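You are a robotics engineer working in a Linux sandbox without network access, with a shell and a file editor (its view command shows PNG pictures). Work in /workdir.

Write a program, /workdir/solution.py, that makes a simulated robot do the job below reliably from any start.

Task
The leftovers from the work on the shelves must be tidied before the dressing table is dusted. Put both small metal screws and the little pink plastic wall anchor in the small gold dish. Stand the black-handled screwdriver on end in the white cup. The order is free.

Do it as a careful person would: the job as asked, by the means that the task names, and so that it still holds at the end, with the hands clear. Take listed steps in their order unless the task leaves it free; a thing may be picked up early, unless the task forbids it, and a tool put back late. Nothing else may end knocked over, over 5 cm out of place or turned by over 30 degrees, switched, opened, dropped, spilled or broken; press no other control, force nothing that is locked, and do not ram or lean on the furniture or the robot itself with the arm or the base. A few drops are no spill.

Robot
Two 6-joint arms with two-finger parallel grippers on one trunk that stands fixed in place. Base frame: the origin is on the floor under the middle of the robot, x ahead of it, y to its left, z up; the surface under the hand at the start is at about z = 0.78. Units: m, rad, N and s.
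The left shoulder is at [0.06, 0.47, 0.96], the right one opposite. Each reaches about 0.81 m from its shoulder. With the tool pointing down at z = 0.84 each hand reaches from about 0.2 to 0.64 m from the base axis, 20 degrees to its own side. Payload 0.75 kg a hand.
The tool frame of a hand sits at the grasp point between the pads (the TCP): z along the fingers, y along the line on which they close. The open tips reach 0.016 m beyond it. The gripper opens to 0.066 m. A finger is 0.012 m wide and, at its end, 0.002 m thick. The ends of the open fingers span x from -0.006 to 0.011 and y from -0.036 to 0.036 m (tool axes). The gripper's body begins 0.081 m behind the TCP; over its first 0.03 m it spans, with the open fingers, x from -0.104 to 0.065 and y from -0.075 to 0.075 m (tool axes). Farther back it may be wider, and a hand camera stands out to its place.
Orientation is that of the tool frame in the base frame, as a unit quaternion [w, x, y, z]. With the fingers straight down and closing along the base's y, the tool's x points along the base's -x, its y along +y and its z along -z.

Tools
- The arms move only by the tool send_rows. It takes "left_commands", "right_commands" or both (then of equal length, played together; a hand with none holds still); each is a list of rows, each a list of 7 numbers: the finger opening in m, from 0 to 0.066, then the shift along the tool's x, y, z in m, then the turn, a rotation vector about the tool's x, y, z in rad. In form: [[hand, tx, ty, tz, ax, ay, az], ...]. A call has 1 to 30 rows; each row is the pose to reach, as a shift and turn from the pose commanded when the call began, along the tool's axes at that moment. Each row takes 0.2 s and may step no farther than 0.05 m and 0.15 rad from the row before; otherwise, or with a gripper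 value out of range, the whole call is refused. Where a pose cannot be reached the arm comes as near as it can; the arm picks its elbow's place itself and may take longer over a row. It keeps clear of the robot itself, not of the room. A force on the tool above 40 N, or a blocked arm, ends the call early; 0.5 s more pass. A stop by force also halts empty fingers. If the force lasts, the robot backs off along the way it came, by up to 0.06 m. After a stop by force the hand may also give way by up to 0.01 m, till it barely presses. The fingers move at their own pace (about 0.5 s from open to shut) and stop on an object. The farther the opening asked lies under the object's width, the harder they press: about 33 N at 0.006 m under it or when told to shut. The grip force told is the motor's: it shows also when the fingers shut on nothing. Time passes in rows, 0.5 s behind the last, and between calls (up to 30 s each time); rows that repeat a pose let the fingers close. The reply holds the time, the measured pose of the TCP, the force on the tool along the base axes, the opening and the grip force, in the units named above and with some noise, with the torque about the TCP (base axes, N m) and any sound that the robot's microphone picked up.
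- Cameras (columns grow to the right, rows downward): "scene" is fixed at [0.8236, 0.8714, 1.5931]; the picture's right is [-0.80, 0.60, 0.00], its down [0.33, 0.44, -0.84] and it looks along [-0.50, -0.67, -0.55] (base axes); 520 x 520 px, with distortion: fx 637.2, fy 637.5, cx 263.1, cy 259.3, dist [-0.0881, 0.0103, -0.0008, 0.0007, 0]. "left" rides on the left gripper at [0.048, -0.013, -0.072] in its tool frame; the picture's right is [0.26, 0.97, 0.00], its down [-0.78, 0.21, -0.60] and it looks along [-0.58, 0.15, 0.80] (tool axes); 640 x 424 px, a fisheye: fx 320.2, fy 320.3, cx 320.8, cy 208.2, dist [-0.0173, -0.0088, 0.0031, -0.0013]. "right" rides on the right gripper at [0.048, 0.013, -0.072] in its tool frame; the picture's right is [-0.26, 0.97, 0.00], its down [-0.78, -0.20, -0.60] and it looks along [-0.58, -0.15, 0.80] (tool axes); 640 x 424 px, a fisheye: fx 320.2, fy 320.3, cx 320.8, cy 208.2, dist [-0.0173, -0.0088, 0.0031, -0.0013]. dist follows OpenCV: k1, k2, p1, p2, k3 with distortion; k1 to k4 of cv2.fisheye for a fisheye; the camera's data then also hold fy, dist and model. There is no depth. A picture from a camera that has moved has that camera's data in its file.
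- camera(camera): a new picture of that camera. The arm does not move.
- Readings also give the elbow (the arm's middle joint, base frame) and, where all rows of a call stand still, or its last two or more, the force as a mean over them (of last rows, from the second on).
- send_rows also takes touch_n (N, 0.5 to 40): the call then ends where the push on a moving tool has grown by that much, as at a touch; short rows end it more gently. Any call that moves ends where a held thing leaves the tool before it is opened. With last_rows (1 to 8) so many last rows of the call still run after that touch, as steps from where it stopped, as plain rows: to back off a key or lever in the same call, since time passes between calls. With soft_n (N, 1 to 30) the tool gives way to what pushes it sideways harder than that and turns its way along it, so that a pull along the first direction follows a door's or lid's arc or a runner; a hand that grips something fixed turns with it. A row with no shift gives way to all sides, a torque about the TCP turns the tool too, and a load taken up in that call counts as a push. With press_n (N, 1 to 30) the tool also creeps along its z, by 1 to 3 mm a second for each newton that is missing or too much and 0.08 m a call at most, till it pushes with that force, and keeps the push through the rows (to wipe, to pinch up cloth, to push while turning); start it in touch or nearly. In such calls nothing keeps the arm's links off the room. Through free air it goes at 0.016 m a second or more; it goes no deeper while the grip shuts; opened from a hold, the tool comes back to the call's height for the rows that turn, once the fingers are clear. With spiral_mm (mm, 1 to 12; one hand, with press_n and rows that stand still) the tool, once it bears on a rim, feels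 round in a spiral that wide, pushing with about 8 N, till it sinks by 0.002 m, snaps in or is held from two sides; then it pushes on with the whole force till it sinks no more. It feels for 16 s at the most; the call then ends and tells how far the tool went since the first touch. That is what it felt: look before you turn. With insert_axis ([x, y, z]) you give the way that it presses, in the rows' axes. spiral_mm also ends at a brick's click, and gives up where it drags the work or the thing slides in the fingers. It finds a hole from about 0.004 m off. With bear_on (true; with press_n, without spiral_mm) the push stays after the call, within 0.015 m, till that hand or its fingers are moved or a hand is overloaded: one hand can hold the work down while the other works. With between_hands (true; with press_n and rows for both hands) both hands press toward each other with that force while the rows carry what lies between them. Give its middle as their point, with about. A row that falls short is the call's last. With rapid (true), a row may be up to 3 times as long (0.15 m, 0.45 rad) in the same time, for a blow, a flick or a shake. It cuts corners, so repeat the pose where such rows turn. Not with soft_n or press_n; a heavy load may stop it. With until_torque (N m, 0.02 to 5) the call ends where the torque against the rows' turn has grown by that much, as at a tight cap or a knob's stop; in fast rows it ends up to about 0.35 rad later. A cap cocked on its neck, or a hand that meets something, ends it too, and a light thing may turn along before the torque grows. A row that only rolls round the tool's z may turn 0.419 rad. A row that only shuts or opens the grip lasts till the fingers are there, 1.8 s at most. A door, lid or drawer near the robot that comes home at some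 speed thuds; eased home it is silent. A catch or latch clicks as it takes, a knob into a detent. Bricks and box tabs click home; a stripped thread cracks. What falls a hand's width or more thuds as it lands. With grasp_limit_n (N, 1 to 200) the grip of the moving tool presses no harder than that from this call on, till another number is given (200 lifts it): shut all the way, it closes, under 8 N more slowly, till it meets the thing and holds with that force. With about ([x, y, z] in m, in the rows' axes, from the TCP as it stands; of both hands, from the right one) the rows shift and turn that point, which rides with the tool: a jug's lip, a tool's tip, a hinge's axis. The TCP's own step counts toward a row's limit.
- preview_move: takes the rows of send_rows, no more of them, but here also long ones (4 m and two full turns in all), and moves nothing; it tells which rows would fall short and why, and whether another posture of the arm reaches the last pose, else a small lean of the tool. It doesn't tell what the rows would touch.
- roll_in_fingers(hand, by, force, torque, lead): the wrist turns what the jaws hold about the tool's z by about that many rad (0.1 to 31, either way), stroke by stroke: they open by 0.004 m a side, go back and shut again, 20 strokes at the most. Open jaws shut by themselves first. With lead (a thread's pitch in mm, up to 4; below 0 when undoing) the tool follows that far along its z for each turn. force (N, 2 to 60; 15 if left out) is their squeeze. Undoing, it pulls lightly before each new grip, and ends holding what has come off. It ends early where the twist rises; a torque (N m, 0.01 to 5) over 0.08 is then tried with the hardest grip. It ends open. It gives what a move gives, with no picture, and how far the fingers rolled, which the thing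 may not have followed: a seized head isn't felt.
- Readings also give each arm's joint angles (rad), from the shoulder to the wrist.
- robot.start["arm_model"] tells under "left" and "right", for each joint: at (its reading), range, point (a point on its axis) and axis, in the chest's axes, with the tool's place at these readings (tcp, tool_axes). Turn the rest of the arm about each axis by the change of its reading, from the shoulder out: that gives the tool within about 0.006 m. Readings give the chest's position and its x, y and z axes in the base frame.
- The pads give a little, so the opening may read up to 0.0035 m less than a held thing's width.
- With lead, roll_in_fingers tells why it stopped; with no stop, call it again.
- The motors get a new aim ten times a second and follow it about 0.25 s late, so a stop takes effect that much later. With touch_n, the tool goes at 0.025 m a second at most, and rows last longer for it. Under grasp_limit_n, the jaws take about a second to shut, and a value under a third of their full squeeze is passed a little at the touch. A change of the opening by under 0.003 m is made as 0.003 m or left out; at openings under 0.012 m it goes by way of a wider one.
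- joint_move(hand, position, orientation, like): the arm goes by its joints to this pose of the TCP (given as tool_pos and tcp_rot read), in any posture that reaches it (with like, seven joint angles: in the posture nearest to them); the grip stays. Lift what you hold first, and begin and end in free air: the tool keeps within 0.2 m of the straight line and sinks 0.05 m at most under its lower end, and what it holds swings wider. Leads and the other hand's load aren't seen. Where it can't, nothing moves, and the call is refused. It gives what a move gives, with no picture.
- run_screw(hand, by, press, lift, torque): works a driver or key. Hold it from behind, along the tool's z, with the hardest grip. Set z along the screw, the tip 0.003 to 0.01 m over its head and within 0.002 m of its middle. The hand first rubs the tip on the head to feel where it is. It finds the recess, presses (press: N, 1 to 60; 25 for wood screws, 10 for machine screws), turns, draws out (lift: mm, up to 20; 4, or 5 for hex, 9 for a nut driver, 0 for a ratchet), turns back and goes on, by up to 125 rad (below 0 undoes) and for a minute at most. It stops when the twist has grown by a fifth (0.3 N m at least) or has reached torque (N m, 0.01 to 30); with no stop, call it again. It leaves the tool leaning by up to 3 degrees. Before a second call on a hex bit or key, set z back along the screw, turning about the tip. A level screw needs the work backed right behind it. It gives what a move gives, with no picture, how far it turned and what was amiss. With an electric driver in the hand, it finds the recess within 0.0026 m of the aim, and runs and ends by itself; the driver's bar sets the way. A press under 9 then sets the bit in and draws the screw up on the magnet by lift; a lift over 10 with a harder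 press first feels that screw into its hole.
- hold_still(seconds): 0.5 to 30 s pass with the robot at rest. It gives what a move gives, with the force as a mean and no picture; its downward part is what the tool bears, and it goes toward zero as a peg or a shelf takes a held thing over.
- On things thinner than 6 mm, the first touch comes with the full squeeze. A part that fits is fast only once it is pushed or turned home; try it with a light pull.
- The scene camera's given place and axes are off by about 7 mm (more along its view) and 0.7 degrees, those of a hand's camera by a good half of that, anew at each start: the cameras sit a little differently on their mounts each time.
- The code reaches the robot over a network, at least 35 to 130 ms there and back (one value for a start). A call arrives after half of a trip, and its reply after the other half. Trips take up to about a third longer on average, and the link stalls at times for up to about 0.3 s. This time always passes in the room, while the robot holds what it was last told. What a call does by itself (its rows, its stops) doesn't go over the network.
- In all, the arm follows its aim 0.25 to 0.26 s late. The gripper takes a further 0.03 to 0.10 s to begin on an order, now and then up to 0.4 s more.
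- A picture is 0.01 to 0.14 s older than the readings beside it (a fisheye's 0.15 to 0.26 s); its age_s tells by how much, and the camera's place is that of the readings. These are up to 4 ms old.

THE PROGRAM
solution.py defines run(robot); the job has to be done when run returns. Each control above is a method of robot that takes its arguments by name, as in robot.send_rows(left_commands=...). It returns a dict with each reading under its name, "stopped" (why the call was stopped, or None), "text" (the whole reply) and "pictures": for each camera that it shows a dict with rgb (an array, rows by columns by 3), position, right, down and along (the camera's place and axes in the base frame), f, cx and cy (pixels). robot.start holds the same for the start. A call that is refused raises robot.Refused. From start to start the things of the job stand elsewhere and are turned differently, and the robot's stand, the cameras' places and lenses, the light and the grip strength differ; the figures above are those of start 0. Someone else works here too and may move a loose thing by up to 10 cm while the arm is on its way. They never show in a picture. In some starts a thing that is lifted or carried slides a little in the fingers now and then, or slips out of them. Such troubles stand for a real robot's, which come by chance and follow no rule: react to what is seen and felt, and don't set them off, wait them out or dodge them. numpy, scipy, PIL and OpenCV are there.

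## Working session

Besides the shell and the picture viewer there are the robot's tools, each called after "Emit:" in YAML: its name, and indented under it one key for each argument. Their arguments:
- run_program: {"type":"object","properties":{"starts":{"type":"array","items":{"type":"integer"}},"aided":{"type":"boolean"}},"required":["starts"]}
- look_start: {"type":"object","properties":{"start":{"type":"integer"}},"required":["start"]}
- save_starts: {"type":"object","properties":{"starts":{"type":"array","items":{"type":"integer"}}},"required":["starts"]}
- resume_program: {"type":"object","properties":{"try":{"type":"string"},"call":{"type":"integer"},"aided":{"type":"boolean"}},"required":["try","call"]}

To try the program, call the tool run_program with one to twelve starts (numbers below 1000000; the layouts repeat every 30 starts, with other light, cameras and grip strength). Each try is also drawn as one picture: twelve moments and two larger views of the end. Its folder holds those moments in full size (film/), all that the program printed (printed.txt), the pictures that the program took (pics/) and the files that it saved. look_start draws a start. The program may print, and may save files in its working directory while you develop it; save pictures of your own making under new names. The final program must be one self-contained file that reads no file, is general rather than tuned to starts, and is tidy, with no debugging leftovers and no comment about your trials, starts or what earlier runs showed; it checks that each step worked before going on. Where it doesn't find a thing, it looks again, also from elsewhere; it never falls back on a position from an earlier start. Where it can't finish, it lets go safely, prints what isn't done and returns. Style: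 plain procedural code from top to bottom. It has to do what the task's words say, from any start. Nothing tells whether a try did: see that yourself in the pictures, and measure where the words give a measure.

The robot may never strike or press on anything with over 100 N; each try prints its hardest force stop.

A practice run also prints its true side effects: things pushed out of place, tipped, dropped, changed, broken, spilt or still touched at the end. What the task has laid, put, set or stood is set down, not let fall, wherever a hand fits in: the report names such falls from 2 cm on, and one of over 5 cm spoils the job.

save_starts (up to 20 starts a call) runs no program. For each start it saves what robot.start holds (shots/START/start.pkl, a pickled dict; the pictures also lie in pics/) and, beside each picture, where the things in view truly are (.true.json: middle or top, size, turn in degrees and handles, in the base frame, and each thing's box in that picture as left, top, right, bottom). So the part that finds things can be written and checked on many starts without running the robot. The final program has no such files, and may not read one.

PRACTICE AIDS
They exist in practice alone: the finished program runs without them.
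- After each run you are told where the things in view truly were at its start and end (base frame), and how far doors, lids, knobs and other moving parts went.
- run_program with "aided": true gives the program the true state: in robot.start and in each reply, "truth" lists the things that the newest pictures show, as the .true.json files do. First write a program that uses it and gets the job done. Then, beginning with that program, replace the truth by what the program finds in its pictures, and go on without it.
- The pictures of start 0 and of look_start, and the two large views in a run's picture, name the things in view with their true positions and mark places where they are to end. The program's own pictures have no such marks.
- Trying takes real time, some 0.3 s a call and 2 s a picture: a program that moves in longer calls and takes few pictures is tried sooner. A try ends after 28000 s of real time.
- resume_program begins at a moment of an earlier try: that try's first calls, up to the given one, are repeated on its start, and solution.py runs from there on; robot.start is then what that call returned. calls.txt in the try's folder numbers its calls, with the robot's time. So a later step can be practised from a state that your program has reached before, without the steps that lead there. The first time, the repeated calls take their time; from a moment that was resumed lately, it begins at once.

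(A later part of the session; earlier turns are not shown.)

Emit:
run_program:
  starts: [66,67,68,70,71,72,73,74,75,76,77,78]
  aided: true

```text
start 66: the program ran to its end; ended at 546 s after 407 calls; force stops 0; side effects: none; picture: runs/010_start66/film.png
truly, at the start (base frame, m): wood screw middle [0.418, 0.164, 0.784], turned 83.0 degrees; gilt dish middle [0.456, 0.255, 0.792], turned 84.0 degrees; wood screw middle [0.547, 0.222, 0.784], turned -40.0 degrees; wall anchor middle [0.408, 0.058, 0.783], turned -92.0 degrees; screwdriver middle [0.401, -0.109, 0.79], turned -13.0 degrees; brush cup middle [0.477, -0.227, 0.833], turned 60.0 degrees; lipstick cap middle [0.54, 0.18, 0.83], turned 90.0 degrees; polish cap middle [0.53, 0.02, 0.821], turned 90.0 degrees; lipstick middle [0.54, 0.18, 0.814], turned 90.0 degrees; nail polish middle [0.53, 0.02, 0.805], turned 90.0 degrees; lipstick cap middle [0.59, 0.1, 0.83], turned 90.0 degrees; makeup brush middle [0.59, -0.07, 0.796], turned -180.0 degrees; lipstick middle [0.59, 0.1, 0.814], turned 90.0 degrees; makeup brush middle [0.59, -0.13, 0.796], turned 176.0 degrees; polish cap middle [0.62, 0.0, 0.821], turned 110.0 degrees; lipstick cap middle [0.65, 0.21, 0.83], turned 90.0 degrees
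truly, at the end (base frame, m): wood screw middle [0.446, 0.252, 0.788], turned 107.0 degrees; gilt dish middle [0.458, 0.254, 0.792], turned 84.0 degrees; wood screw middle [0.469, 0.253, 0.787], turned -95.0 degrees; wall anchor middle [0.457, 0.255, 0.787], turned -74.0 degrees; screwdriver middle [0.479, -0.217, 0.862], turned -101.0 degrees; brush cup middle [0.477, -0.227, 0.833], turned 59.0 degrees
truly, parts that move: middle table drawer slides from 0 (shut) to 330 (open) mm: 0 at the start, 0 to 0 on the way, 0 at the end; soap pump slides from 0 (shut) to 13 (open) mm: -0 at the start, -0 to -0 on the way, -0 at the end; powder compact lid turns from 0 (shut) to 115 (open) degrees: -0 at the start, -0 to -0 on the way, -0 at the end

start 67: the program ran to its end; ended at 776 s after 575 calls; force stops 0; side effects: nail polish tipped; powder brush was pushed out of place; nail polish was pushed out of place; blush brush was pushed out of place; picture: runs/010_start67/film.png
truly, at the start (base frame, m): wood screw middle [0.274, 0.17, 0.784], turned 29.0 degrees; gilt dish middle [0.377, 0.305, 0.792], turned -30.0 degrees; wood screw middle [0.533, 0.236, 0.784], turned -139.0 degrees; wall anchor middle [0.264, 0.128, 0.783], turned 150.0 degrees; screwdriver middle [0.438, 0.083, 0.79], turned 11.0 degrees; brush cup middle [0.39, -0.28, 0.833], turned 149.0 degrees; polish cap middle [0.53, 0.02, 0.821], turned 90.0 degrees; nail polish middle [0.53, 0.02, 0.805], turned 90.0 degrees; lipstick cap middle [0.54, 0.18, 0.83], turned 90.0 degrees; makeup brush middle [0.59, -0.07, 0.796], turned -180.0 degrees; makeup brush middle [0.59, -0.13, 0.796], turned 176.0 degrees; lipstick cap middle [0.59, 0.1, 0.83], turned 90.0 degrees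; polish cap middle [0.62, 0.0, 0.821], turned 110.0 degrees; lipstick middle [0.54, 0.18, 0.814], turned 90.0 degrees; lipstick middle [0.59, 0.1, 0.814], turned 90.0 degrees; nail polish middle [0.62, 0.0, 0.805], turned 110.0 degrees
truly, at the end (base frame, m): wood screw middle [0.385, 0.295, 0.788], turned 34.0 degrees; gilt dish middle [0.379, 0.304, 0.792], turned -30.0 degrees; wood screw middle [0.377, 0.309, 0.787], turned -115.0 degrees; wall anchor middle [0.374, 0.314, 0.791], turned -165.0 degrees; screwdriver middle [0.382, -0.273, 0.862], turned -27.0 degrees; brush cup middle [0.39, -0.28, 0.833], turned 149.0 degrees
truly, parts that move: middle table drawer slides from 0 (shut) to 330 (open) mm: 0 at the start, 0 to 0 on the way, 0 at the end; soap pump slides from 0 (shut) to 13 (open) mm: -0 at the start, -0 to -0 on the way, -0 at the end; powder compact lid turns from 0 (shut) to 115 (open) degrees: -0 at the start, -0 to -0 on the way, -0 at the end; glass cleaner trigger turns from 0 (shut) to 20 (open) degrees: -0 at the start, -0 to -0 on the way, -0 at the end
Not done: 1 x screw not seen in the dish.

start 68: the program ran to its end; ended at 671 s after 473 calls; force stops 0; side effects: none; picture: runs/010_start68/film.png
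truly, at the start (base frame, m): wood screw middle [0.401, 0.005, 0.784], turned 81.0 degrees; gilt dish middle [0.476, 0.098, 0.792], turned -12.0 degrees; wood screw middle [0.443, -0.007, 0.784], turned 68.0 degrees; wall anchor middle [0.34, -0.027, 0.783], turned -35.0 degrees; screwdriver middle [0.38, -0.083, 0.79], turned -168.0 degrees; brush cup middle [0.476, -0.324, 0.833], turned -4.0 degrees; polish cap middle [0.58, -0.03, 0.821], turned 90.0 degrees; lipstick cap middle [0.59, 0.13, 0.83], turned 90.0 degrees; lipstick middle [0.59, 0.13, 0.814], turned 90.0 degrees; nail polish middle [0.58, -0.03, 0.805], turned 90.0 degrees; lipstick cap middle [0.64, 0.05, 0.83], turned 90.0 degrees; lipstick middle [0.64, 0.05, 0.814], turned 90.0 degrees
truly, at the end (base frame, m): wood screw middle [0.462, 0.098, 0.788], turned 95.0 degrees; gilt dish middle [0.476, 0.097, 0.792], turned -12.0 degrees; wood screw middle [0.489, 0.101, 0.789], turned 102.0 degrees; wall anchor middle [0.476, 0.097, 0.787], turned 90.0 degrees; screwdriver middle [0.484, -0.33, 0.861], turned 141.0 degrees; brush cup middle [0.476, -0.324, 0.833], turned -4.0 degrees
truly, parts that move: middle table drawer slides from 0 (shut) to 330 (open) mm: 0 at the start, 0 to 0 on the way, 0 at the end; soap pump slides from 0 (shut) to 13 (open) mm: -0 at the start, -0 to -0 on the way, -0 at the end; glass cleaner trigger turns from 0 (shut) to 20 (open) degrees: -0 at the start, -0 to -0 on the way, -0 at the end
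Not done: 1 x driver not seen in the cup.

start 70: the program ran to its end; ended at 753 s after 542 calls; force stops 0; side effects: none; picture: runs/010_start70/film.png
truly, at the start (base frame, m): wood screw middle [0.367, 0.028, 0.784], turned 10.0 degrees; gilt dish middle [0.282, 0.256, 0.792], turned -94.0 degrees; wood screw middle [0.485, 0.131, 0.784], turned 61.0 degrees; wall anchor middle [0.263, 0.037, 0.783], turned -125.0 degrees; screwdriver middle [0.4, -0.095, 0.79], turned 17.0 degrees; brush cup middle [0.351, -0.29, 0.833], turned -165.0 degrees; polish cap middle [0.53, -0.08, 0.821], turned 90.0 degrees; lipstick cap middle [0.54, 0.08, 0.83], turned 90.0 degrees; nail polish middle [0.53, -0.08, 0.805], turned 90.0 degrees; lipstick middle [0.54, 0.08, 0.814], turned 90.0 degrees; makeup brush middle [0.59, -0.17, 0.796], turned -180.0 degrees; lipstick cap middle [0.59, 0.0, 0.83], turned 90.0 degrees; makeup brush middle [0.59, -0.23, 0.796], turned 176.0 degrees; polish cap middle [0.62, -0.1, 0.821], turned 110.0 degrees
truly, at the end (base frame, m): wood screw middle [0.29, 0.249, 0.788], turned 30.0 degrees; gilt dish middle [0.282, 0.256, 0.792], turned -94.0 degrees; wood screw middle [0.282, 0.267, 0.788], turned 13.0 degrees; wall anchor middle [0.283, 0.258, 0.787], turned -168.0 degrees; screwdriver middle [0.341, -0.286, 0.862], turned -31.0 degrees; brush cup middle [0.351, -0.29, 0.833], turned -165.0 degrees
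truly, parts that move: middle table drawer slides from 0 (shut) to 330 (open) mm: 0 at the start, 0 to 0 on the way, 0 at the end; left table drawer slides from 0 (shut) to 330 (open) mm: 0 at the start, 0 to 0 on the way, 0 at the end; soap pump slides from 0 (shut) to 13 (open) mm: -0 at the start, -0 to -0 on the way, -0 at the end; powder compact lid turns from 0 (shut) to 115 (open) degrees: -0 at the start, -0 to -0 on the way, -0 at the end; glass cleaner trigger turns from 0 (shut) to 20 (open) degrees: -0 at the start, -0 to -0 on the way, -0 at the end
Not done: 1 x driver not seen in the cup.

start 71: the program ran to its end; ended at 311 s after 233 calls; force stops 1, the hardest at 40 N; side effects: none; picture: runs/010_start71/film.png
truly, at the start (base frame, m): wood screw middle [0.441, 0.067, 0.784], turned 72.0 degrees; gilt dish middle [0.405, 0.221, 0.792], turned 13.0 degrees; wood screw middle [0.48, 0.019, 0.784], turned 162.0 degrees; wall anchor middle [0.452, -0.061, 0.783], turned 101.0 degrees; screwdriver middle [0.351, 0.015, 0.79], turned 129.0 degrees; brush cup middle [0.283, -0.195, 0.833], turned -36.0 degrees; lipstick cap middle [0.54, 0.08, 0.83], turned 90.0 degrees; lipstick middle [0.54, 0.08, 0.814], turned 90.0 degrees; polish cap middle [0.53, -0.08, 0.821], turned 90.0 degrees; nail polish middle [0.53, -0.08, 0.805], turned 90.0 degrees; lipstick cap middle [0.59, 0.0, 0.83], turned 90.0 degrees; lipstick middle [0.59, 0.0, 0.814], turned 90.0 degrees; makeup brush middle [0.59, -0.17, 0.796], turned -180.0 degrees; polish cap middle [0.62, -0.1, 0.821], turned 110.0 degrees; makeup brush middle [0.59, -0.23, 0.796], turned 176.0 degrees; lipstick cap middle [0.65, 0.11, 0.83], turned 90.0 degrees
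truly, at the end (base frame, m): wood screw middle [0.398, 0.229, 0.788], turned 39.0 degrees; gilt dish middle [0.405, 0.221, 0.792], turned 13.0 degrees; wood screw middle [0.413, 0.213, 0.787], turned -130.0 degrees; wall anchor middle [0.406, 0.222, 0.787], turned 44.0 degrees; screwdriver middle [0.284, -0.205, 0.861], turned 105.0 degrees; brush cup middle [0.283, -0.194, 0.833], turned -36.0 degrees
truly, parts that move: middle table drawer slides from 0 (shut) to 330 (open) mm: 0 at the start, 0 to 0 on the way, 0 at the end; left table drawer slides from 0 (shut) to 330 (open) mm: 0 at the start, 0 to 0 on the way, 0 at the end; soap pump slides from 0 (shut) to 13 (open) mm: -0 at the start, -0 to -0 on the way, -0 at the end

start 72: the program ran to its end; ended at 631 s after 441 calls; force stops 0; side effects: none; picture: runs/010_start72/film.png
truly, at the start (base frame, m): wood screw middle [0.299, 0.092, 0.784], turned 89.0 degrees; gilt dish middle [0.305, 0.224, 0.792], turned 131.0 degrees; wood screw middle [0.495, 0.074, 0.784], turned -157.0 degrees; wall anchor middle [0.348, -0.037, 0.783], turned -65.0 degrees; screwdriver middle [0.429, 0.071, 0.79], turned 80.0 degrees; brush cup middle [0.383, -0.167, 0.833], turned 98.0 degrees; polish cap middle [0.53, 0.02, 0.821], turned 90.0 degrees; lipstick cap middle [0.54, 0.18, 0.83], turned 90.0 degrees; lipstick middle [0.54, 0.18, 0.814], turned 90.0 degrees; nail polish middle [0.53, 0.02, 0.805], turned 90.0 degrees; makeup brush middle [0.59, -0.07, 0.796], turned -180.0 degrees; lipstick cap middle [0.59, 0.1, 0.83], turned 90.0 degrees; makeup brush middle [0.59, -0.13, 0.796], turned 176.0 degrees; lipstick middle [0.59, 0.1, 0.814], turned 90.0 degrees; polish cap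 middle [0.62, 0.0, 0.821], turned 110.0 degrees; middle table drawer middle [0.419, -0.001, 0.671], slid to 0.0 (shut 0.0, open 0.33)
truly, at the end (base frame, m): wood screw middle [0.294, 0.223, 0.787], turned 88.0 degrees; gilt dish middle [0.306, 0.222, 0.792], turned 131.0 degrees; wood screw middle [0.316, 0.22, 0.788], turned -105.0 degrees; wall anchor middle [0.31, 0.221, 0.787], turned 74.0 degrees; screwdriver middle [0.389, -0.176, 0.862], turned 121.0 degrees; brush cup middle [0.383, -0.167, 0.833], turned 98.0 degrees; bead bracelet middle [0.282, 0.853, 0.99], turned 90.0 degrees
truly, parts that move: middle table drawer slides from 0 (shut) to 330 (open) mm: 0 at the start, 0 to 0 on the way, 0 at the end; soap pump slides from 0 (shut) to 13 (open) mm: -0 at the start, -0 to -0 on the way, -0 at the end; powder compact lid turns from 0 (shut) to 115 (open) degrees: -0 at the start, -0 to -0 on the way, -0 at the end; glass cleaner trigger turns from 0 (shut) to 20 (open) degrees: -0 at the start, -0 to -0 on the way, -0 at the end
Not done: 1 x driver not seen in the cup.

start 73: the program ran to its end; ended at 657 s after 461 calls; force stops 0; side effects: none; picture: runs/010_start73/film.png
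truly, at the start (base frame, m): wood screw middle [0.289, 0.161, 0.784], turned 37.0 degrees; gilt dish middle [0.323, 0.292, 0.792], turned -75.0 degrees; wood screw middle [0.504, 0.102, 0.784], turned 3.0 degrees; wall anchor middle [0.303, 0.118, 0.783], turned -116.0 degrees; screwdriver middle [0.362, -0.001, 0.79], turned 164.0 degrees; brush cup middle [0.277, -0.2, 0.833], turned -42.0 degrees; lipstick cap middle [0.54, 0.18, 0.83], turned 90.0 degrees; lipstick middle [0.54, 0.18, 0.814], turned 90.0 degrees; polish cap middle [0.53, 0.02, 0.821], turned 90.0 degrees; nail polish middle [0.53, 0.02, 0.805], turned 90.0 degrees; lipstick cap middle [0.65, 0.21, 0.83], turned 90.0 degrees; microfiber cloth middle [0.625, 0.39, 0.791], its own corners [[0.693, 0.282, 0.783], [0.713, 0.514, 0.784], [0.533, 0.501, 0.783], [0.554, 0.264, 0.785]], 69% lying open; lipstick cap middle [0.59, 0.1, 0.83], turned 90.0 degrees; lipstick middle [0.65, 0.21, 0.814], turned 90.0 degrees; makeup brush middle [0.59, -0.07, 0.796], turned -180.0 degrees; lipstick middle [0.59, 0.1, 0.814], turned 90.0 degrees
truly, at the end (base frame, m): wood screw middle [0.313, 0.296, 0.788], turned 73.0 degrees; gilt dish middle [0.324, 0.292, 0.792], turned -75.0 degrees; wood screw middle [0.336, 0.293, 0.788], turned 87.0 degrees; wall anchor middle [0.327, 0.291, 0.787], turned -105.0 degrees; screwdriver middle [0.267, -0.201, 0.861], turned -3.0 degrees; brush cup middle [0.277, -0.2, 0.833], turned -42.0 degrees; lipstick cap middle [0.54, 0.18, 0.83], turned 90.0 degrees
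truly, parts that move: glass cleaner trigger turns from 0 (shut) to 20 (open) degrees: -0 at the start, -0 to -0 on the way, -0 at the end; middle table drawer slides from 0 (shut) to 330 (open) mm: 0 at the start, 0 to 0 on the way, 0 at the end; soap pump slides from 0 (shut) to 13 (open) mm: -0 at the start, -0 to -0 on the way, -0 at the end; left table drawer slides from 0 (shut) to 330 (open) mm: 0 at the start, 0 to 0 on the way, 0 at the end; powder compact lid turns from 0 (shut) to 115 (open) degrees: -0 at the start, -0 to -0 on the way, -0 at the end
Not done: 1 x driver not seen in the cup.

start 74: the program ran to its end; ended at 575 s after 424 calls; force stops 0; side effects: none; picture: runs/010_start74/film.png
truly, at the start (base frame, m): wood screw middle [0.356, 0.009, 0.784], turned 40.0 degrees; gilt dish middle [0.448, 0.222, 0.792], turned 125.0 degrees; wood screw middle [0.497, 0.01, 0.784], turned 170.0 degrees; wall anchor middle [0.442, 0.024, 0.783], turned 148.0 degrees; screwdriver middle [0.405, -0.049, 0.79], turned -170.0 degrees; brush cup middle [0.376, -0.239, 0.833], turned 116.0 degrees; lipstick cap middle [0.54, 0.13, 0.83], turned 90.0 degrees; polish cap middle [0.53, -0.03, 0.821], turned 90.0 degrees; lipstick middle [0.54, 0.13, 0.814], turned 90.0 degrees; nail polish middle [0.53, -0.03, 0.805], turned 90.0 degrees; makeup brush middle [0.59, -0.12, 0.796], turned -180.0 degrees; makeup brush middle [0.59, -0.18, 0.796], turned 176.0 degrees; lipstick cap middle [0.59, 0.05, 0.83], turned 90.0 degrees; lipstick middle [0.59, 0.05, 0.814], turned 90.0 degrees; polish cap middle [0.62, -0.05, 0.821], turned 110.0 degrees; middle table drawer middle [0.419, -0.051, 0.671], slid to 0.0 (shut 0.0, open 0.33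)
truly, at the end (base frame, m): wood screw middle [0.439, 0.234, 0.789], turned 41.0 degrees; gilt dish middle [0.448, 0.222, 0.792], turned 125.0 degrees; wood screw middle [0.453, 0.211, 0.788], turned -151.0 degrees; wall anchor middle [0.449, 0.223, 0.787], turned -150.0 degrees; screwdriver middle [0.384, -0.246, 0.861], turned 149.0 degrees; brush cup middle [0.376, -0.239, 0.833], turned 116.0 degrees
truly, parts that move: middle table drawer slides from 0 (shut) to 330 (open) mm: 0 at the start, 0 to 0 on the way, 0 at the end; glass cleaner trigger turns from 0 (shut) to 20 (open) degrees: -0 at the start, -0 to -0 on the way, -0 at the end; soap pump slides from 0 (shut) to 13 (open) mm: -0 at the start, -0 to -0 on the way, -0 at the end; powder compact lid turns from 0 (shut) to 115 (open) degrees: -0 at the start, -0 to -0 on the way, -0 at the end
Not done: 1 x driver not seen in the cup.

start 75: the program ran to its end; ended at 616 s after 444 calls; force stops 0; side effects: none; picture: runs/010_start75/film.png
truly, at the start (base frame, m): wood screw middle [0.323, -0.055, 0.784], turned -81.0 degrees; gilt dish middle [0.392, 0.294, 0.792], turned -119.0 degrees; wood screw middle [0.467, 0.148, 0.784], turned -133.0 degrees; wall anchor middle [0.366, -0.106, 0.783], turned -35.0 degrees; screwdriver middle [0.331, 0.099, 0.79], turned 119.0 degrees; brush cup middle [0.311, -0.231, 0.833], turned -91.0 degrees; lipstick cap middle [0.54, 0.13, 0.83], turned 90.0 degrees; lipstick middle [0.54, 0.13, 0.814], turned 90.0 degrees; polish cap middle [0.53, -0.03, 0.821], turned 90.0 degrees; lipstick cap middle [0.59, 0.05, 0.83], turned 90.0 degrees; nail polish middle [0.53, -0.03, 0.805], turned 90.0 degrees; lipstick middle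 [0.59, 0.05, 0.814], turned 90.0 degrees; makeup brush middle [0.59, -0.12, 0.796], turned -180.0 degrees; lipstick cap middle [0.65, 0.16, 0.83], turned 90.0 degrees; makeup brush middle [0.59, -0.18, 0.796], turned 176.0 degrees; lipstick middle [0.65, 0.16, 0.814], turned 90.0 degrees
truly, at the end (base frame, m): wood screw middle [0.401, 0.293, 0.788], turned -99.0 degrees; gilt dish middle [0.392, 0.294, 0.792], turned -119.0 degrees; wood screw middle [0.381, 0.293, 0.788], turned -88.0 degrees; wall anchor middle [0.393, 0.296, 0.787], turned 83.0 degrees; screwdriver middle [0.312, -0.241, 0.861], turned 90.0 degrees; brush cup middle [0.311, -0.231, 0.833], turned -91.0 degrees
truly, parts that move: middle table drawer slides from 0 (shut) to 330 (open) mm: 0 at the start, 0 to 0 on the way, 0 at the end; glass cleaner trigger turns from 0 (shut) to 20 (open) degrees: -0 at the start, -0 to -0 on the way, -0 at the end; soap pump slides from 0 (shut) to 13 (open) mm: -0 at the start, -0 to -0 on the way, -0 at the end; powder compact lid turns from 0 (shut) to 115 (open) degrees: -0 at the start, -0 to -0 on the way, -0 at the end
Not done: 1 x driver not seen in the cup.

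start 76: the program ran to its end; ended at 603 s after 443 calls; force stops 0; side effects: none; picture: runs/010_start76/film.png
truly, at the start (base frame, m): wood screw middle [0.333, 0.085, 0.784], turned 98.0 degrees; gilt dish middle [0.415, 0.258, 0.792], turned -52.0 degrees; wood screw middle [0.383, 0.075, 0.784], turned -105.0 degrees; wall anchor middle [0.412, -0.09, 0.783], turned -65.0 degrees; screwdriver middle [0.454, -0.006, 0.79], turned -85.0 degrees; brush cup middle [0.475, -0.235, 0.833], turned 143.0 degrees; polish cap middle [0.58, -0.03, 0.821], turned 90.0 degrees; lipstick cap middle [0.59, 0.13, 0.83], turned 90.0 degrees; nail polish middle [0.58, -0.03, 0.805], turned 90.0 degrees; lipstick middle [0.59, 0.13, 0.814], turned 90.0 degrees; makeup brush middle [0.64, -0.12, 0.796], turned -180.0 degrees; middle table drawer middle [0.469, -0.051, 0.671], slid to 0.0 (shut 0.0, open 0.33); makeup brush middle [0.64, -0.18, 0.796], turned 176.0 degrees; lipstick cap middle [0.64, 0.05, 0.83], turned 90.0 degrees
truly, at the end (base frame, m): wood screw middle [0.405, 0.249, 0.788], turned 136.0 degrees; gilt dish middle [0.415, 0.257, 0.792], turned -52.0 degrees; wood screw middle [0.426, 0.262, 0.788], turned -61.0 degrees; wall anchor middle [0.416, 0.256, 0.787], turned 123.0 degrees; screwdriver middle [0.471, -0.226, 0.861], turned -72.0 degrees; brush cup middle [0.475, -0.235, 0.833], turned 143.0 degrees
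truly, parts that move: middle table drawer slides from 0 (shut) to 330 (open) mm: 0 at the start, 0 to 0 on the way, 0 at the end; left table drawer slides from 0 (shut) to 330 (open) mm: 0 at the start, 0 to 0 on the way, 0 at the end; powder compact lid turns from 0 (shut) to 115 (open) degrees: -0 at the start, -0 to -0 on the way, -0 at the end; soap pump slides from 0 (shut) to 13 (open) mm: -0 at the start, -0 to -0 on the way, -0 at the end
Not done: 1 x driver not seen in the cup.

start 77: the program ran to its end; ended at 608 s after 443 calls; force stops 0; side effects: none; picture: runs/010_start77/film.png
truly, at the start (base frame, m): wood screw middle [0.259, 0.097, 0.784], turned 135.0 degrees; gilt dish middle [0.341, 0.226, 0.792], turned 123.0 degrees; wood screw middle [0.487, 0.078, 0.784], turned -141.0 degrees; wall anchor middle [0.287, -0.031, 0.783], turned -4.0 degrees; screwdriver middle [0.403, 0.016, 0.79], turned 80.0 degrees; brush cup middle [0.408, -0.16, 0.833], turned -53.0 degrees; lipstick cap middle [0.54, 0.18, 0.83], turned 90.0 degrees; lipstick middle [0.54, 0.18, 0.814], turned 90.0 degrees; polish cap middle [0.53, 0.02, 0.821], turned 90.0 degrees; lipstick cap middle [0.59, 0.1, 0.83], turned 90.0 degrees; nail polish middle [0.53, 0.02, 0.805], turned 90.0 degrees; makeup brush middle [0.59, -0.07, 0.796], turned -180.0 degrees; makeup brush middle [0.59, -0.13, 0.796], turned 176.0 degrees; lipstick middle [0.59, 0.1, 0.814], turned 90.0 degrees; lipstick cap middle [0.65, 0.21, 0.83], turned 90.0 degrees; polish cap middle [0.62, 0.0, 0.821], turned 110.0 degrees
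truly, at the end (base frame, m): wood screw middle [0.332, 0.224, 0.788], turned 107.0 degrees; gilt dish middle [0.341, 0.227, 0.792], turned 123.0 degrees; wood screw middle [0.353, 0.225, 0.788], turned -90.0 degrees; wall anchor middle [0.341, 0.228, 0.787], turned 89.0 degrees; screwdriver middle [0.414, -0.169, 0.861], turned 121.0 degrees; brush cup middle [0.408, -0.16, 0.833], turned -53.0 degrees
truly, parts that move: middle table drawer slides from 0 (shut) to 330 (open) mm: 0 at the start, 0 to 0 on the way, 0 at the end; powder compact lid turns from 0 (shut) to 115 (open) degrees: -0 at the start, -0 to -0 on the way, -0 at the end; soap pump slides from 0 (shut) to 13 (open) mm: -0 at the start, -0 to -0 on the way, -0 at the end; glass cleaner trigger turns from 0 (shut) to 20 (open) degrees: -0 at the start, -0 to -0 on the way, -0 at the end
Not done: 1 x driver not seen in the cup.

start 78: the program ran to its end; ended at 654 s after 468 calls; force stops 0; side effects: none; picture: runs/010_start78/film.png
truly, at the start (base frame, m): wood screw middle [0.384, 0.071, 0.784], turned 121.0 degrees; gilt dish middle [0.338, 0.272, 0.792], turned 54.0 degrees; wood screw middle [0.515, 0.037, 0.784], turned 103.0 degrees; wall anchor middle [0.395, 0.033, 0.783], turned -164.0 degrees; screwdriver middle [0.471, -0.166, 0.79], turned -85.0 degrees; brush cup middle [0.345, -0.208, 0.833], turned 12.0 degrees; polish cap middle [0.53, -0.03, 0.821], turned 90.0 degrees; lipstick cap middle [0.54, 0.13, 0.83], turned 90.0 degrees; nail polish middle [0.53, -0.03, 0.805], turned 90.0 degrees; lipstick middle [0.54, 0.13, 0.814], turned 90.0 degrees; makeup brush middle [0.59, -0.12, 0.796], turned -180.0 degrees; makeup brush middle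 [0.59, -0.18, 0.796], turned 176.0 degrees; lipstick cap middle [0.59, 0.05, 0.83], turned 90.0 degrees; polish cap middle [0.62, -0.05, 0.821], turned 110.0 degrees
truly, at the end (base frame, m): wood screw middle [0.325, 0.272, 0.787], turned 96.0 degrees; gilt dish middle [0.338, 0.272, 0.792], turned 54.0 degrees; wood screw middle [0.59, 0.013, 0.784], turned 106.0 degrees; wall anchor middle [0.347, 0.267, 0.787], turned -122.0 degrees; screwdriver middle [0.334, -0.204, 0.862], turned -47.0 degrees; brush cup middle [0.345, -0.208, 0.833], turned 12.0 degrees
truly, parts that move: middle table drawer slides from 0 (shut) to 330 (open) mm: 0 at the start, 0 to 0 on the way, 0 at the end; left table drawer slides from 0 (shut) to 330 (open) mm: 0 at the start, 0 to 0 on the way, 0 at the end; soap pump slides from 0 (shut) to 13 (open) mm: -0 at the start, -0 to -0 on the way, -0 at the end; powder compact lid turns from 0 (shut) to 115 (open) degrees: -0 at the start, -0 to -0 on the way, -0 at the end; glass cleaner trigger turns from 0 (shut) to 20 (open) degrees: -0 at the start, -0 to -0 on the way, -0 at the end
Not done: 2 x screw not seen in the dish.
```

```bash
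cd /workdir && python dev/brief.py 010 | cut -c1-520
```

```text
010_start66 50 stock d8 c8 d3 s5 s4 a8 
  50 SCREW LEFT g-10,16,0,0.0 w0.0 
  77 SCREW LEFT g0,24,0,0.0 82 unseen screw 86 MOVED screw T [73.8, -10.0] g0,24,0,-0.005 w0.0026 130 unseen dish 130 late dish False D81/0 
  136 SCREW LEFT g180,0,0,0.0 w0.0026 D146/0 
  180 ANCHOR LEFT g0,0,0,0.0 w0.0058 D163/147 
  219 DRIVER RIGHT g0,30,0,-0.012 w0.0227 252 route right 0.33 -0.012 [0.015 0.035] 254 route right 0.33 -0.012 [0.015 0.035] 256 route right 0.33 -0.012 [0.015 0.035] 257 STOPPED send_rows stopped in row 7 (right hand): the held thing left the tool; the commanded pose is now the measure 257 dropped or laid False [ 0.3501 -0.0946 0.921 ] 262 MOVED driver T [-1.1, -23.4] 
  262 DRIVER RIGHT g0,25,0,-0.012 w0.0227 309 dropped or laid True [ 0.3283 -0.1758 0.7976] 
  315 DRIVER RIGHT g0,30,0,-0.012 w0.0227 341 STOPPED send_rows stopped in row 9 (right hand): the held thing left the tool; the commanded pose is now the measure 341 dropped or laid False [ 0.3354 -0.1643 0.9585] 346 MOVED driver T [-7.7, -21.6] 
  346 DRIVER RIGHT g0,30,0,-0.012 w0.0227 in-1.9 401 unseen cup C736 
010_start67 50 stock d9 c4 d6 s7 s6 a7 
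  50 SCREW LEFT g20,-8,0,0.0 w0.0025 81 STOPPED send_rows stopped in row 2 (left hand): the held thing left the tool; the commanded pose is now the measured  81 dropped or laid False [0.3902 0.2931 0.8477] 87 unseen screw 90 unseen screw 93 unseen screw D106/0 
  96 SCREW LEFT g0,0,0,0.0 w0.0025 D159/0 
  133 ANCHOR LEFT g0,0,0,0.0 w0.0057 D136/145 
  176 DRIVER RIGHT g0,30,0,-0.012 w0.0227 224 settled left 6 81.5598 230 settled left 6 80.4145 236 settled left 6 79.8024 238 STOPPED send_rows stopped in row 7 (right hand): the held thing left the tool; the commanded pose is now the measure 238 dropped or laid False [ 0.3754 -0.0772 0.8866] 243 MOVED driver T [6.6, 52.3] 
  243 DRIVER RIGHT g0,25,0,-0.012 w0.0227 271 route left 0.32 -0.012 [0.155  0.0513] 271 route left 0.32 -0.012 [0.155  0.0513] 271 route left 0.32 -0.012 [0.155  0.0513] 285 dropped or laid True [ 0.3264 -0.1375 0.798 ] 
  291 DRIVER RIGHT g0,30,0,-0.012 w0.023 322 unseen cup in-3.5 C816 406 stock d9 c4 D104/141 460 stock d9 c4 464 MOVED dish T [1.0, 6.5] D116/135 515 stock d9 c4 D113/133 569 stock d9 c4 D98/134 Not done: 1 x screw not seen in the dish.
010_start68 50 stock d12 c6 d7 s7 s7 a9 
  50 SCREW LEFT g180,8,0,0.0 w0.0024 D101/0 
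  109 SCREW LEFT g180,24,0,0.0 w0.0024 D217/1 
  149 ANCHOR LEFT g180,0,0,0.0 w0.0059 D154/138 
  204 DRIVER RIGHT g0,10,0,-0.012 dz2.2 w0.022 236 unseen cup in-4.3 319 stock d12 c6 370 stock d12 c6 421 stock d12 c6 d2 472 stock d12 c6 Not done: 1 x driver not seen in the cup.
010_start70 50 stock d6 c4 d5 s9 s7 a10 
  50 SCREW LEFT g0,0,0,0.0 w0.0024 D94/0 
  93 SCREW LEFT g0,0,0,0.0 w0.0024 134 unseen dish 134 late dish False D205/0 
  140 ANCHOR LEFT g0,-16,0,0.0 w0.0057 D229/154 
  182 DRIVER RIGHT g0,15,0,-0.012 dz2.7 w0.0229 206 unseen cup 209 route right 0.33 -0.012 [0.0272 0.035 ] 212 unseen cup 215 route right 0.33 -0.012 [0.0271 0.035 ] 218 unseen cup 221 route right 0.33 -0.012 [0.027 0.035] 234 dropped or laid True [ 0.3293 -0.138 0.7972] 
  240 DRIVER RIGHT g0,30,0,-0.012 w0.0227 265 unseen cup 268 unseen cup 271 unseen cup 275 unseen cup 278 unseen cup in-2.3 358 stock d6 c4 408 stock d6 c4 d2 
  408 DRIVER RIGHT g6,-20,9,-0.004 414 unseen driver 418 unseen driver 422 unseen driver 425 unseen driver 475 stock d6 c4 d2 
  475 DRIVER RIGHT g6,-20,9,-0.004 480 unseen driver 484 unseen driver 488 unseen driver 491 unseen driver 541 stock d6 c4 Not done: 1 x driver not seen in the cup.
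010_start71 50 stock d8 c4 d6 s10 s8 a10 
  50 SCREW LEFT g0,16,0,0.0 w0.0026 D76/0 
  99 SCREW LEFT g0,0,0,0.0 w0.0026 D182/0 
  139 ANCHOR LEFT g0,-24,0,0.0 149 STOPPED send_rows stopped in row 2 (left hand): the force on the tool passed its limit at 40 N (the readings are fro w0.006 D199/149 
  177 DRIVER RIGHT g0,30,0,-0.012 w0.0229 in0.4 227 route left 0.32 -0.012 [-0.0465  0.1616] 230 MOVED cup T [-2.3, 8.0] C601 
010_start72 50 stock d6 c4 d6 s11 s8 a7 
  50 SCREW LEFT g180,-8,0,0.0 w0.0024 91 unseen dish 91 late dish False D117/0 
  97 SCREW LEFT g0,0,0,0.0 w0.0024 D155/1 
  141 ANCHOR LEFT g0,16,0,0.0 w0.0058 D232/151 
  180 DRIVER RIGHT g0,25,0,-0.012 w0.0228 209 route right 0.33 -0.0048 [0.0198 0.035 ] in-3.7 236 route left 0.32 -0.012 [-0.0287  0.1616] 286 stock d6 c4 d2 338 stock d6 c4 389 stock d6 c4 d2 440 stock d6 c4 d2 Not done: 1 x driver not seen in the cup.
010_start73 50 stock d6 c3 d8 s11 s6 a8 
  50 SCREW LEFT g0,8,0,0.0 w0.0024 D68/0 
  99 SCREW LEFT g0,0,0,0.0 w0.0024 D145/0 
  134 ANCHOR LEFT g0,0,0,0.0 w0.0058 D138/132 
  170 DRIVER RIGHT g0,10,5,-0.012 179 unseen driver 183 unseen driver 187 unseen driver 190 MOVED driver T [20.3, -77.3] g0,10,0,-0.012 dz2.4 w0.0204 in-3.5 293 stock d6 c3 D176/142 349 stock d6 c3 s2 a2 400 stock d6 c3 s3 D178/135 455 stock d6 c3 D171/130 Not done: 1 x driver not seen in the cup.
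010_start74 50 stock d9 c4 d7 s10 s8 a8 
  50 SCREW LEFT g0,24,0,0.0 w0.0023 D115/0 
  93 SCREW LEFT g0,0,0,0.0 w0.0023 D224/0 
  128 ANCHOR LEFT g0,8,0,0.0 w0.0059 D219/166 
  167 DRIVER RIGHT g0,-5,0,-0.004 176 MOVED driver T [-99.3, -17.5] g0,20,0,-0.012 w0.0226 in-3.4 223 route left 0.32 -0.012 [-0.0431  0.1616] 273 stock d9 c4 323 stock d9 c4 373 stock d9 c4 d3 423 stock d9 c4 d2 Not done: 1 x driver not seen in the cup.
010_start75 50 stock d9 c4 d6 s9 s5 a5 
  50 SCREW LEFT g0,8,0,0.0 dz2.9 w0.0025 D55/0 
  97 SCREW LEFT g180,-8,0,0.0 dz-2.3 w0.0025 D174/0 
  139 ANCHOR LEFT g180,-24,0,0.0 dz2.1 w0.0058 D152/123 
  189 DRIVER RIGHT g0,30,0,-0.012 w0.0228 220 route right 0.33 -0.0052 [0.0177 0.035 ] in-0.8 243 route left 0.32 -0.012 [-0.0449  0.1616] 293 stock d9 c4 343 stock d9 c4 393 stock d9 c4 443 stock d9 c4 Not done: 1 x driver not seen in the cup.
010_start76 50 stock d7 c8 d7 s7 s7 a6 
  50 SCREW LEFT g0,0,0,0.0 w0.0025 D123/1 
  94 SCREW LEFT g0,0,0,0.0 w0.0025 D248/0 
  131 ANCHOR LEFT g0,24,0,0.0 136 MOVED driver F [10.3, -77.7] w0.006 D257/153 
  169 DRIVER RIGHT g0,0,-5,-0.004 176 unseen driver g0,-5,-5,-0.012 w0.0223 210 route right 0.33 -0.0118 [0.0057 0.035 ] in-3.5 289 stock d7 c8 d2 340 stock d7 c8 391 stock d7 c8 442 stock d7 c8 d2 Not done: 1 x driver not seen in the cup.
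010_start77 50 stock d8 c5 d4 s10 s6 a10 
  50 SCREW LEFT g180,-16,0,0.0 w0.0024 D92/0 
  97 SCREW LEFT g0,-8,0,0.0 w0.0024 D197/0 
  132 ANCHOR LEFT g0,0,0,0.0 w0.0057 D182/148 
  170 DRIVER RIGHT g0,0,0,-0.004 177 unseen driver g0,5,5,-0.004 185 unseen driver w0.0227 211 route right 0.33 -0.0111 [0.0085 0.035 ] in-2.1 237 route left 0.32 -0.012 [-0.0095  0.1616] 289 stock d8 c5 340 stock d8 c5 391 stock d8 c5 d2 442 stock d8 c5 Not done: 1 x driver not seen in the cup.
010_start78 50 stock d6 c4 d6 s11 s7 a8 
  50 SCREW LEFT g0,16,-5,0.0 w0.0 
  76 SCREW LEFT g0,16,-5,0.0 82 unseen screw 86 MOVED screw T [75.7, -22.4] 
  86 SCREW LEFT g0,0,0,0.0 w0.0026 111 STOPPED send_rows stopped in row 8 (left hand): the held thing left the tool; the commanded pose is now the measured 111 dropped or laid False [0.3517 0.2605 0.8514] 117 MOVED screw T [32.5, -57.0] 
  117 ANCHOR LEFT g180,0,0,0.0 w0.0057 D1/153 
  153 SCREW LEFT g0,0,0,0.0 w0.0026 D95/167 
  192 DRIVER RIGHT g0,20,-9,-0.02 w0.0229 224 MOVED screw F [-45.2, -99.1] in-4.4 C673 
  253 SCREW RIGHT g-20,-8,-5,-0.005 257 unseen screw 261 unseen screw 264 MOVED screw T [44.9, 98.2] 315 stock d6 c4 s8 365 stock d6 c4 s7 s2 416 stock d6 c4 s11 467 stock d6 c4 s8 Not done: 2 x screw not seen in the dish.
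```

```bash
cd /workdir && awk '$1>=176 && $1<=292' runs/010_start67/notes.txt | grep -v -E 'choice' | cut -c1-170 | head -60; ls runs/010_start67/pics | grep png | awk -F_ '$1>200 && $1<345' | tr '\n' ' '
```

```text
176 follow dish True [0.3815 0.305  0.804 ] [0.1 1.6 0.9] 0.0
176 dish areas 136 145 2813
176 grasp right driver [ 0. 30.  0.] -0.012
176 ==== driver right
176 route left 0.14 0.0724 [0.0924 0.1616]
177 settled left 1 4.4266
177 grasp right driver [ 0. 30.  0.] -0.012
177 route right 0.14 0.0224 [0.1582 0.0424]
180 settled right 3 2.4283
182 settled right 2 1.0561
184 follow driver True [0.3991 0.073  0.7915] [ 2.7  1.5 -0.3] 0.0
189 settled right 5 1.8767
195 settled right 6 1.4187
206 touch [-1.4, -0.9, -0.7, -2.8, 0.4, -0.2, -0.2, -0.2, 0.0, -0.0, 0.3] [0.0, -4.1, 4.6, 4.2, 7.3, 3.6, 3.8, 4.9, 5.2, 6.3, 9.4, 12.4]
207 at grasp [-0.9  1.3  1.8]
210 closed 0.0227 33.3
213 route left 0.32 -0.0016 [0.1625 0.054 ]
218 settled left 3 1.5427
224 settled left 6 81.5598
224 route left 0.14 0.0331 [0.0814 0.0531]
230 settled left 6 80.4145
230 route left 0.14 0.0327 [0.0801 0.0527]
236 settled left 6 79.8024
236 route right 0.13 0.0045 [0.0245 0.04  ]
238 STOPPED send_rows stopped in row 7 (right hand): the held thing left the tool; the commanded pose is now the measured one
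238 dropped or laid False [ 0.3754 -0.0772  0.8866]
240 route right 0.14 0.078 [0.098  0.1177]
241 settled right 1 3.2081
243 follow driver True [ 0.395  -0.0297  0.7915] [ 6.6 52.3  0.1] 25.9
243 grasp right driver [ 0. 25.  0.] -0.012
243 ==== driver right
243 route left 0.14 0.0523 [0.1403 0.1616]
245 settled left 1 3.8938
245 grasp right driver [ 0. 25.  0.] -0.012
245 route right 0.14 0.0238 [0.1211 0.0438]
246 settled right 1 2.1507
248 settled right 2 3.1656
250 follow driver True [ 0.3964 -0.0284  0.7915] [3.1 1.3 0.8] 0.6
251 settled right 1 1.8839
257 settled right 6 2.574
264 touch [-0.6, 0.4, -1.8, -2.2, -1.2, -0.4, 0.1] [0.0, 5.7, 5.1, 3.7, 5.4, 7.5, 14.6, 15.0]
265 at grasp [-0.1 -0.1  0. ]
268 closed 0.0227 33.3
271 route left 0.32 -0.012 [0.155  0.0513]
271 route left 0.32 -0.012 [0.155  0.0513]
271 route left 0.32 -0.012 [0.155  0.0513]
271 route right 0.11 0.003 [0.0116 0.04  ]
274 settled right 2 1.9322
275 settled right 1 2.0109
276 settled right 1 1.0096
284 touch [-3.2, -2.6, -0.8, -1.4, -0.8, -1.5, 0.1, -0.5] [0.0, 1.8, 3.0, 4.6, 5.4, 3.7, 6.4, 8.1, 17.0]
285 dropped or laid True [ 0.3264 -0.1375  0.798 ]
287 route right 0.14 0.0122 [0.0322 0.1066]
289 settled right 1 3.4236
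291 follow driver True [ 0.3355 -0.1426  0.7915] [-0.9  0.8 -0.1] 0.4
291 grasp right driver [ 0. 30.  0.] -0.012
291 ==== driver right
291 grasp right driver [ 0. 30.  0.] -0.012
291 route right 0.14 0.003 [0.1051 0.0171]
292 settled right 1 0.7546
204_left.png 213_right.png 240_right.png 244_right.png 277_right.png 284_right.png 302_right.png 307_right.png 328_right.png 332_right.png 
```

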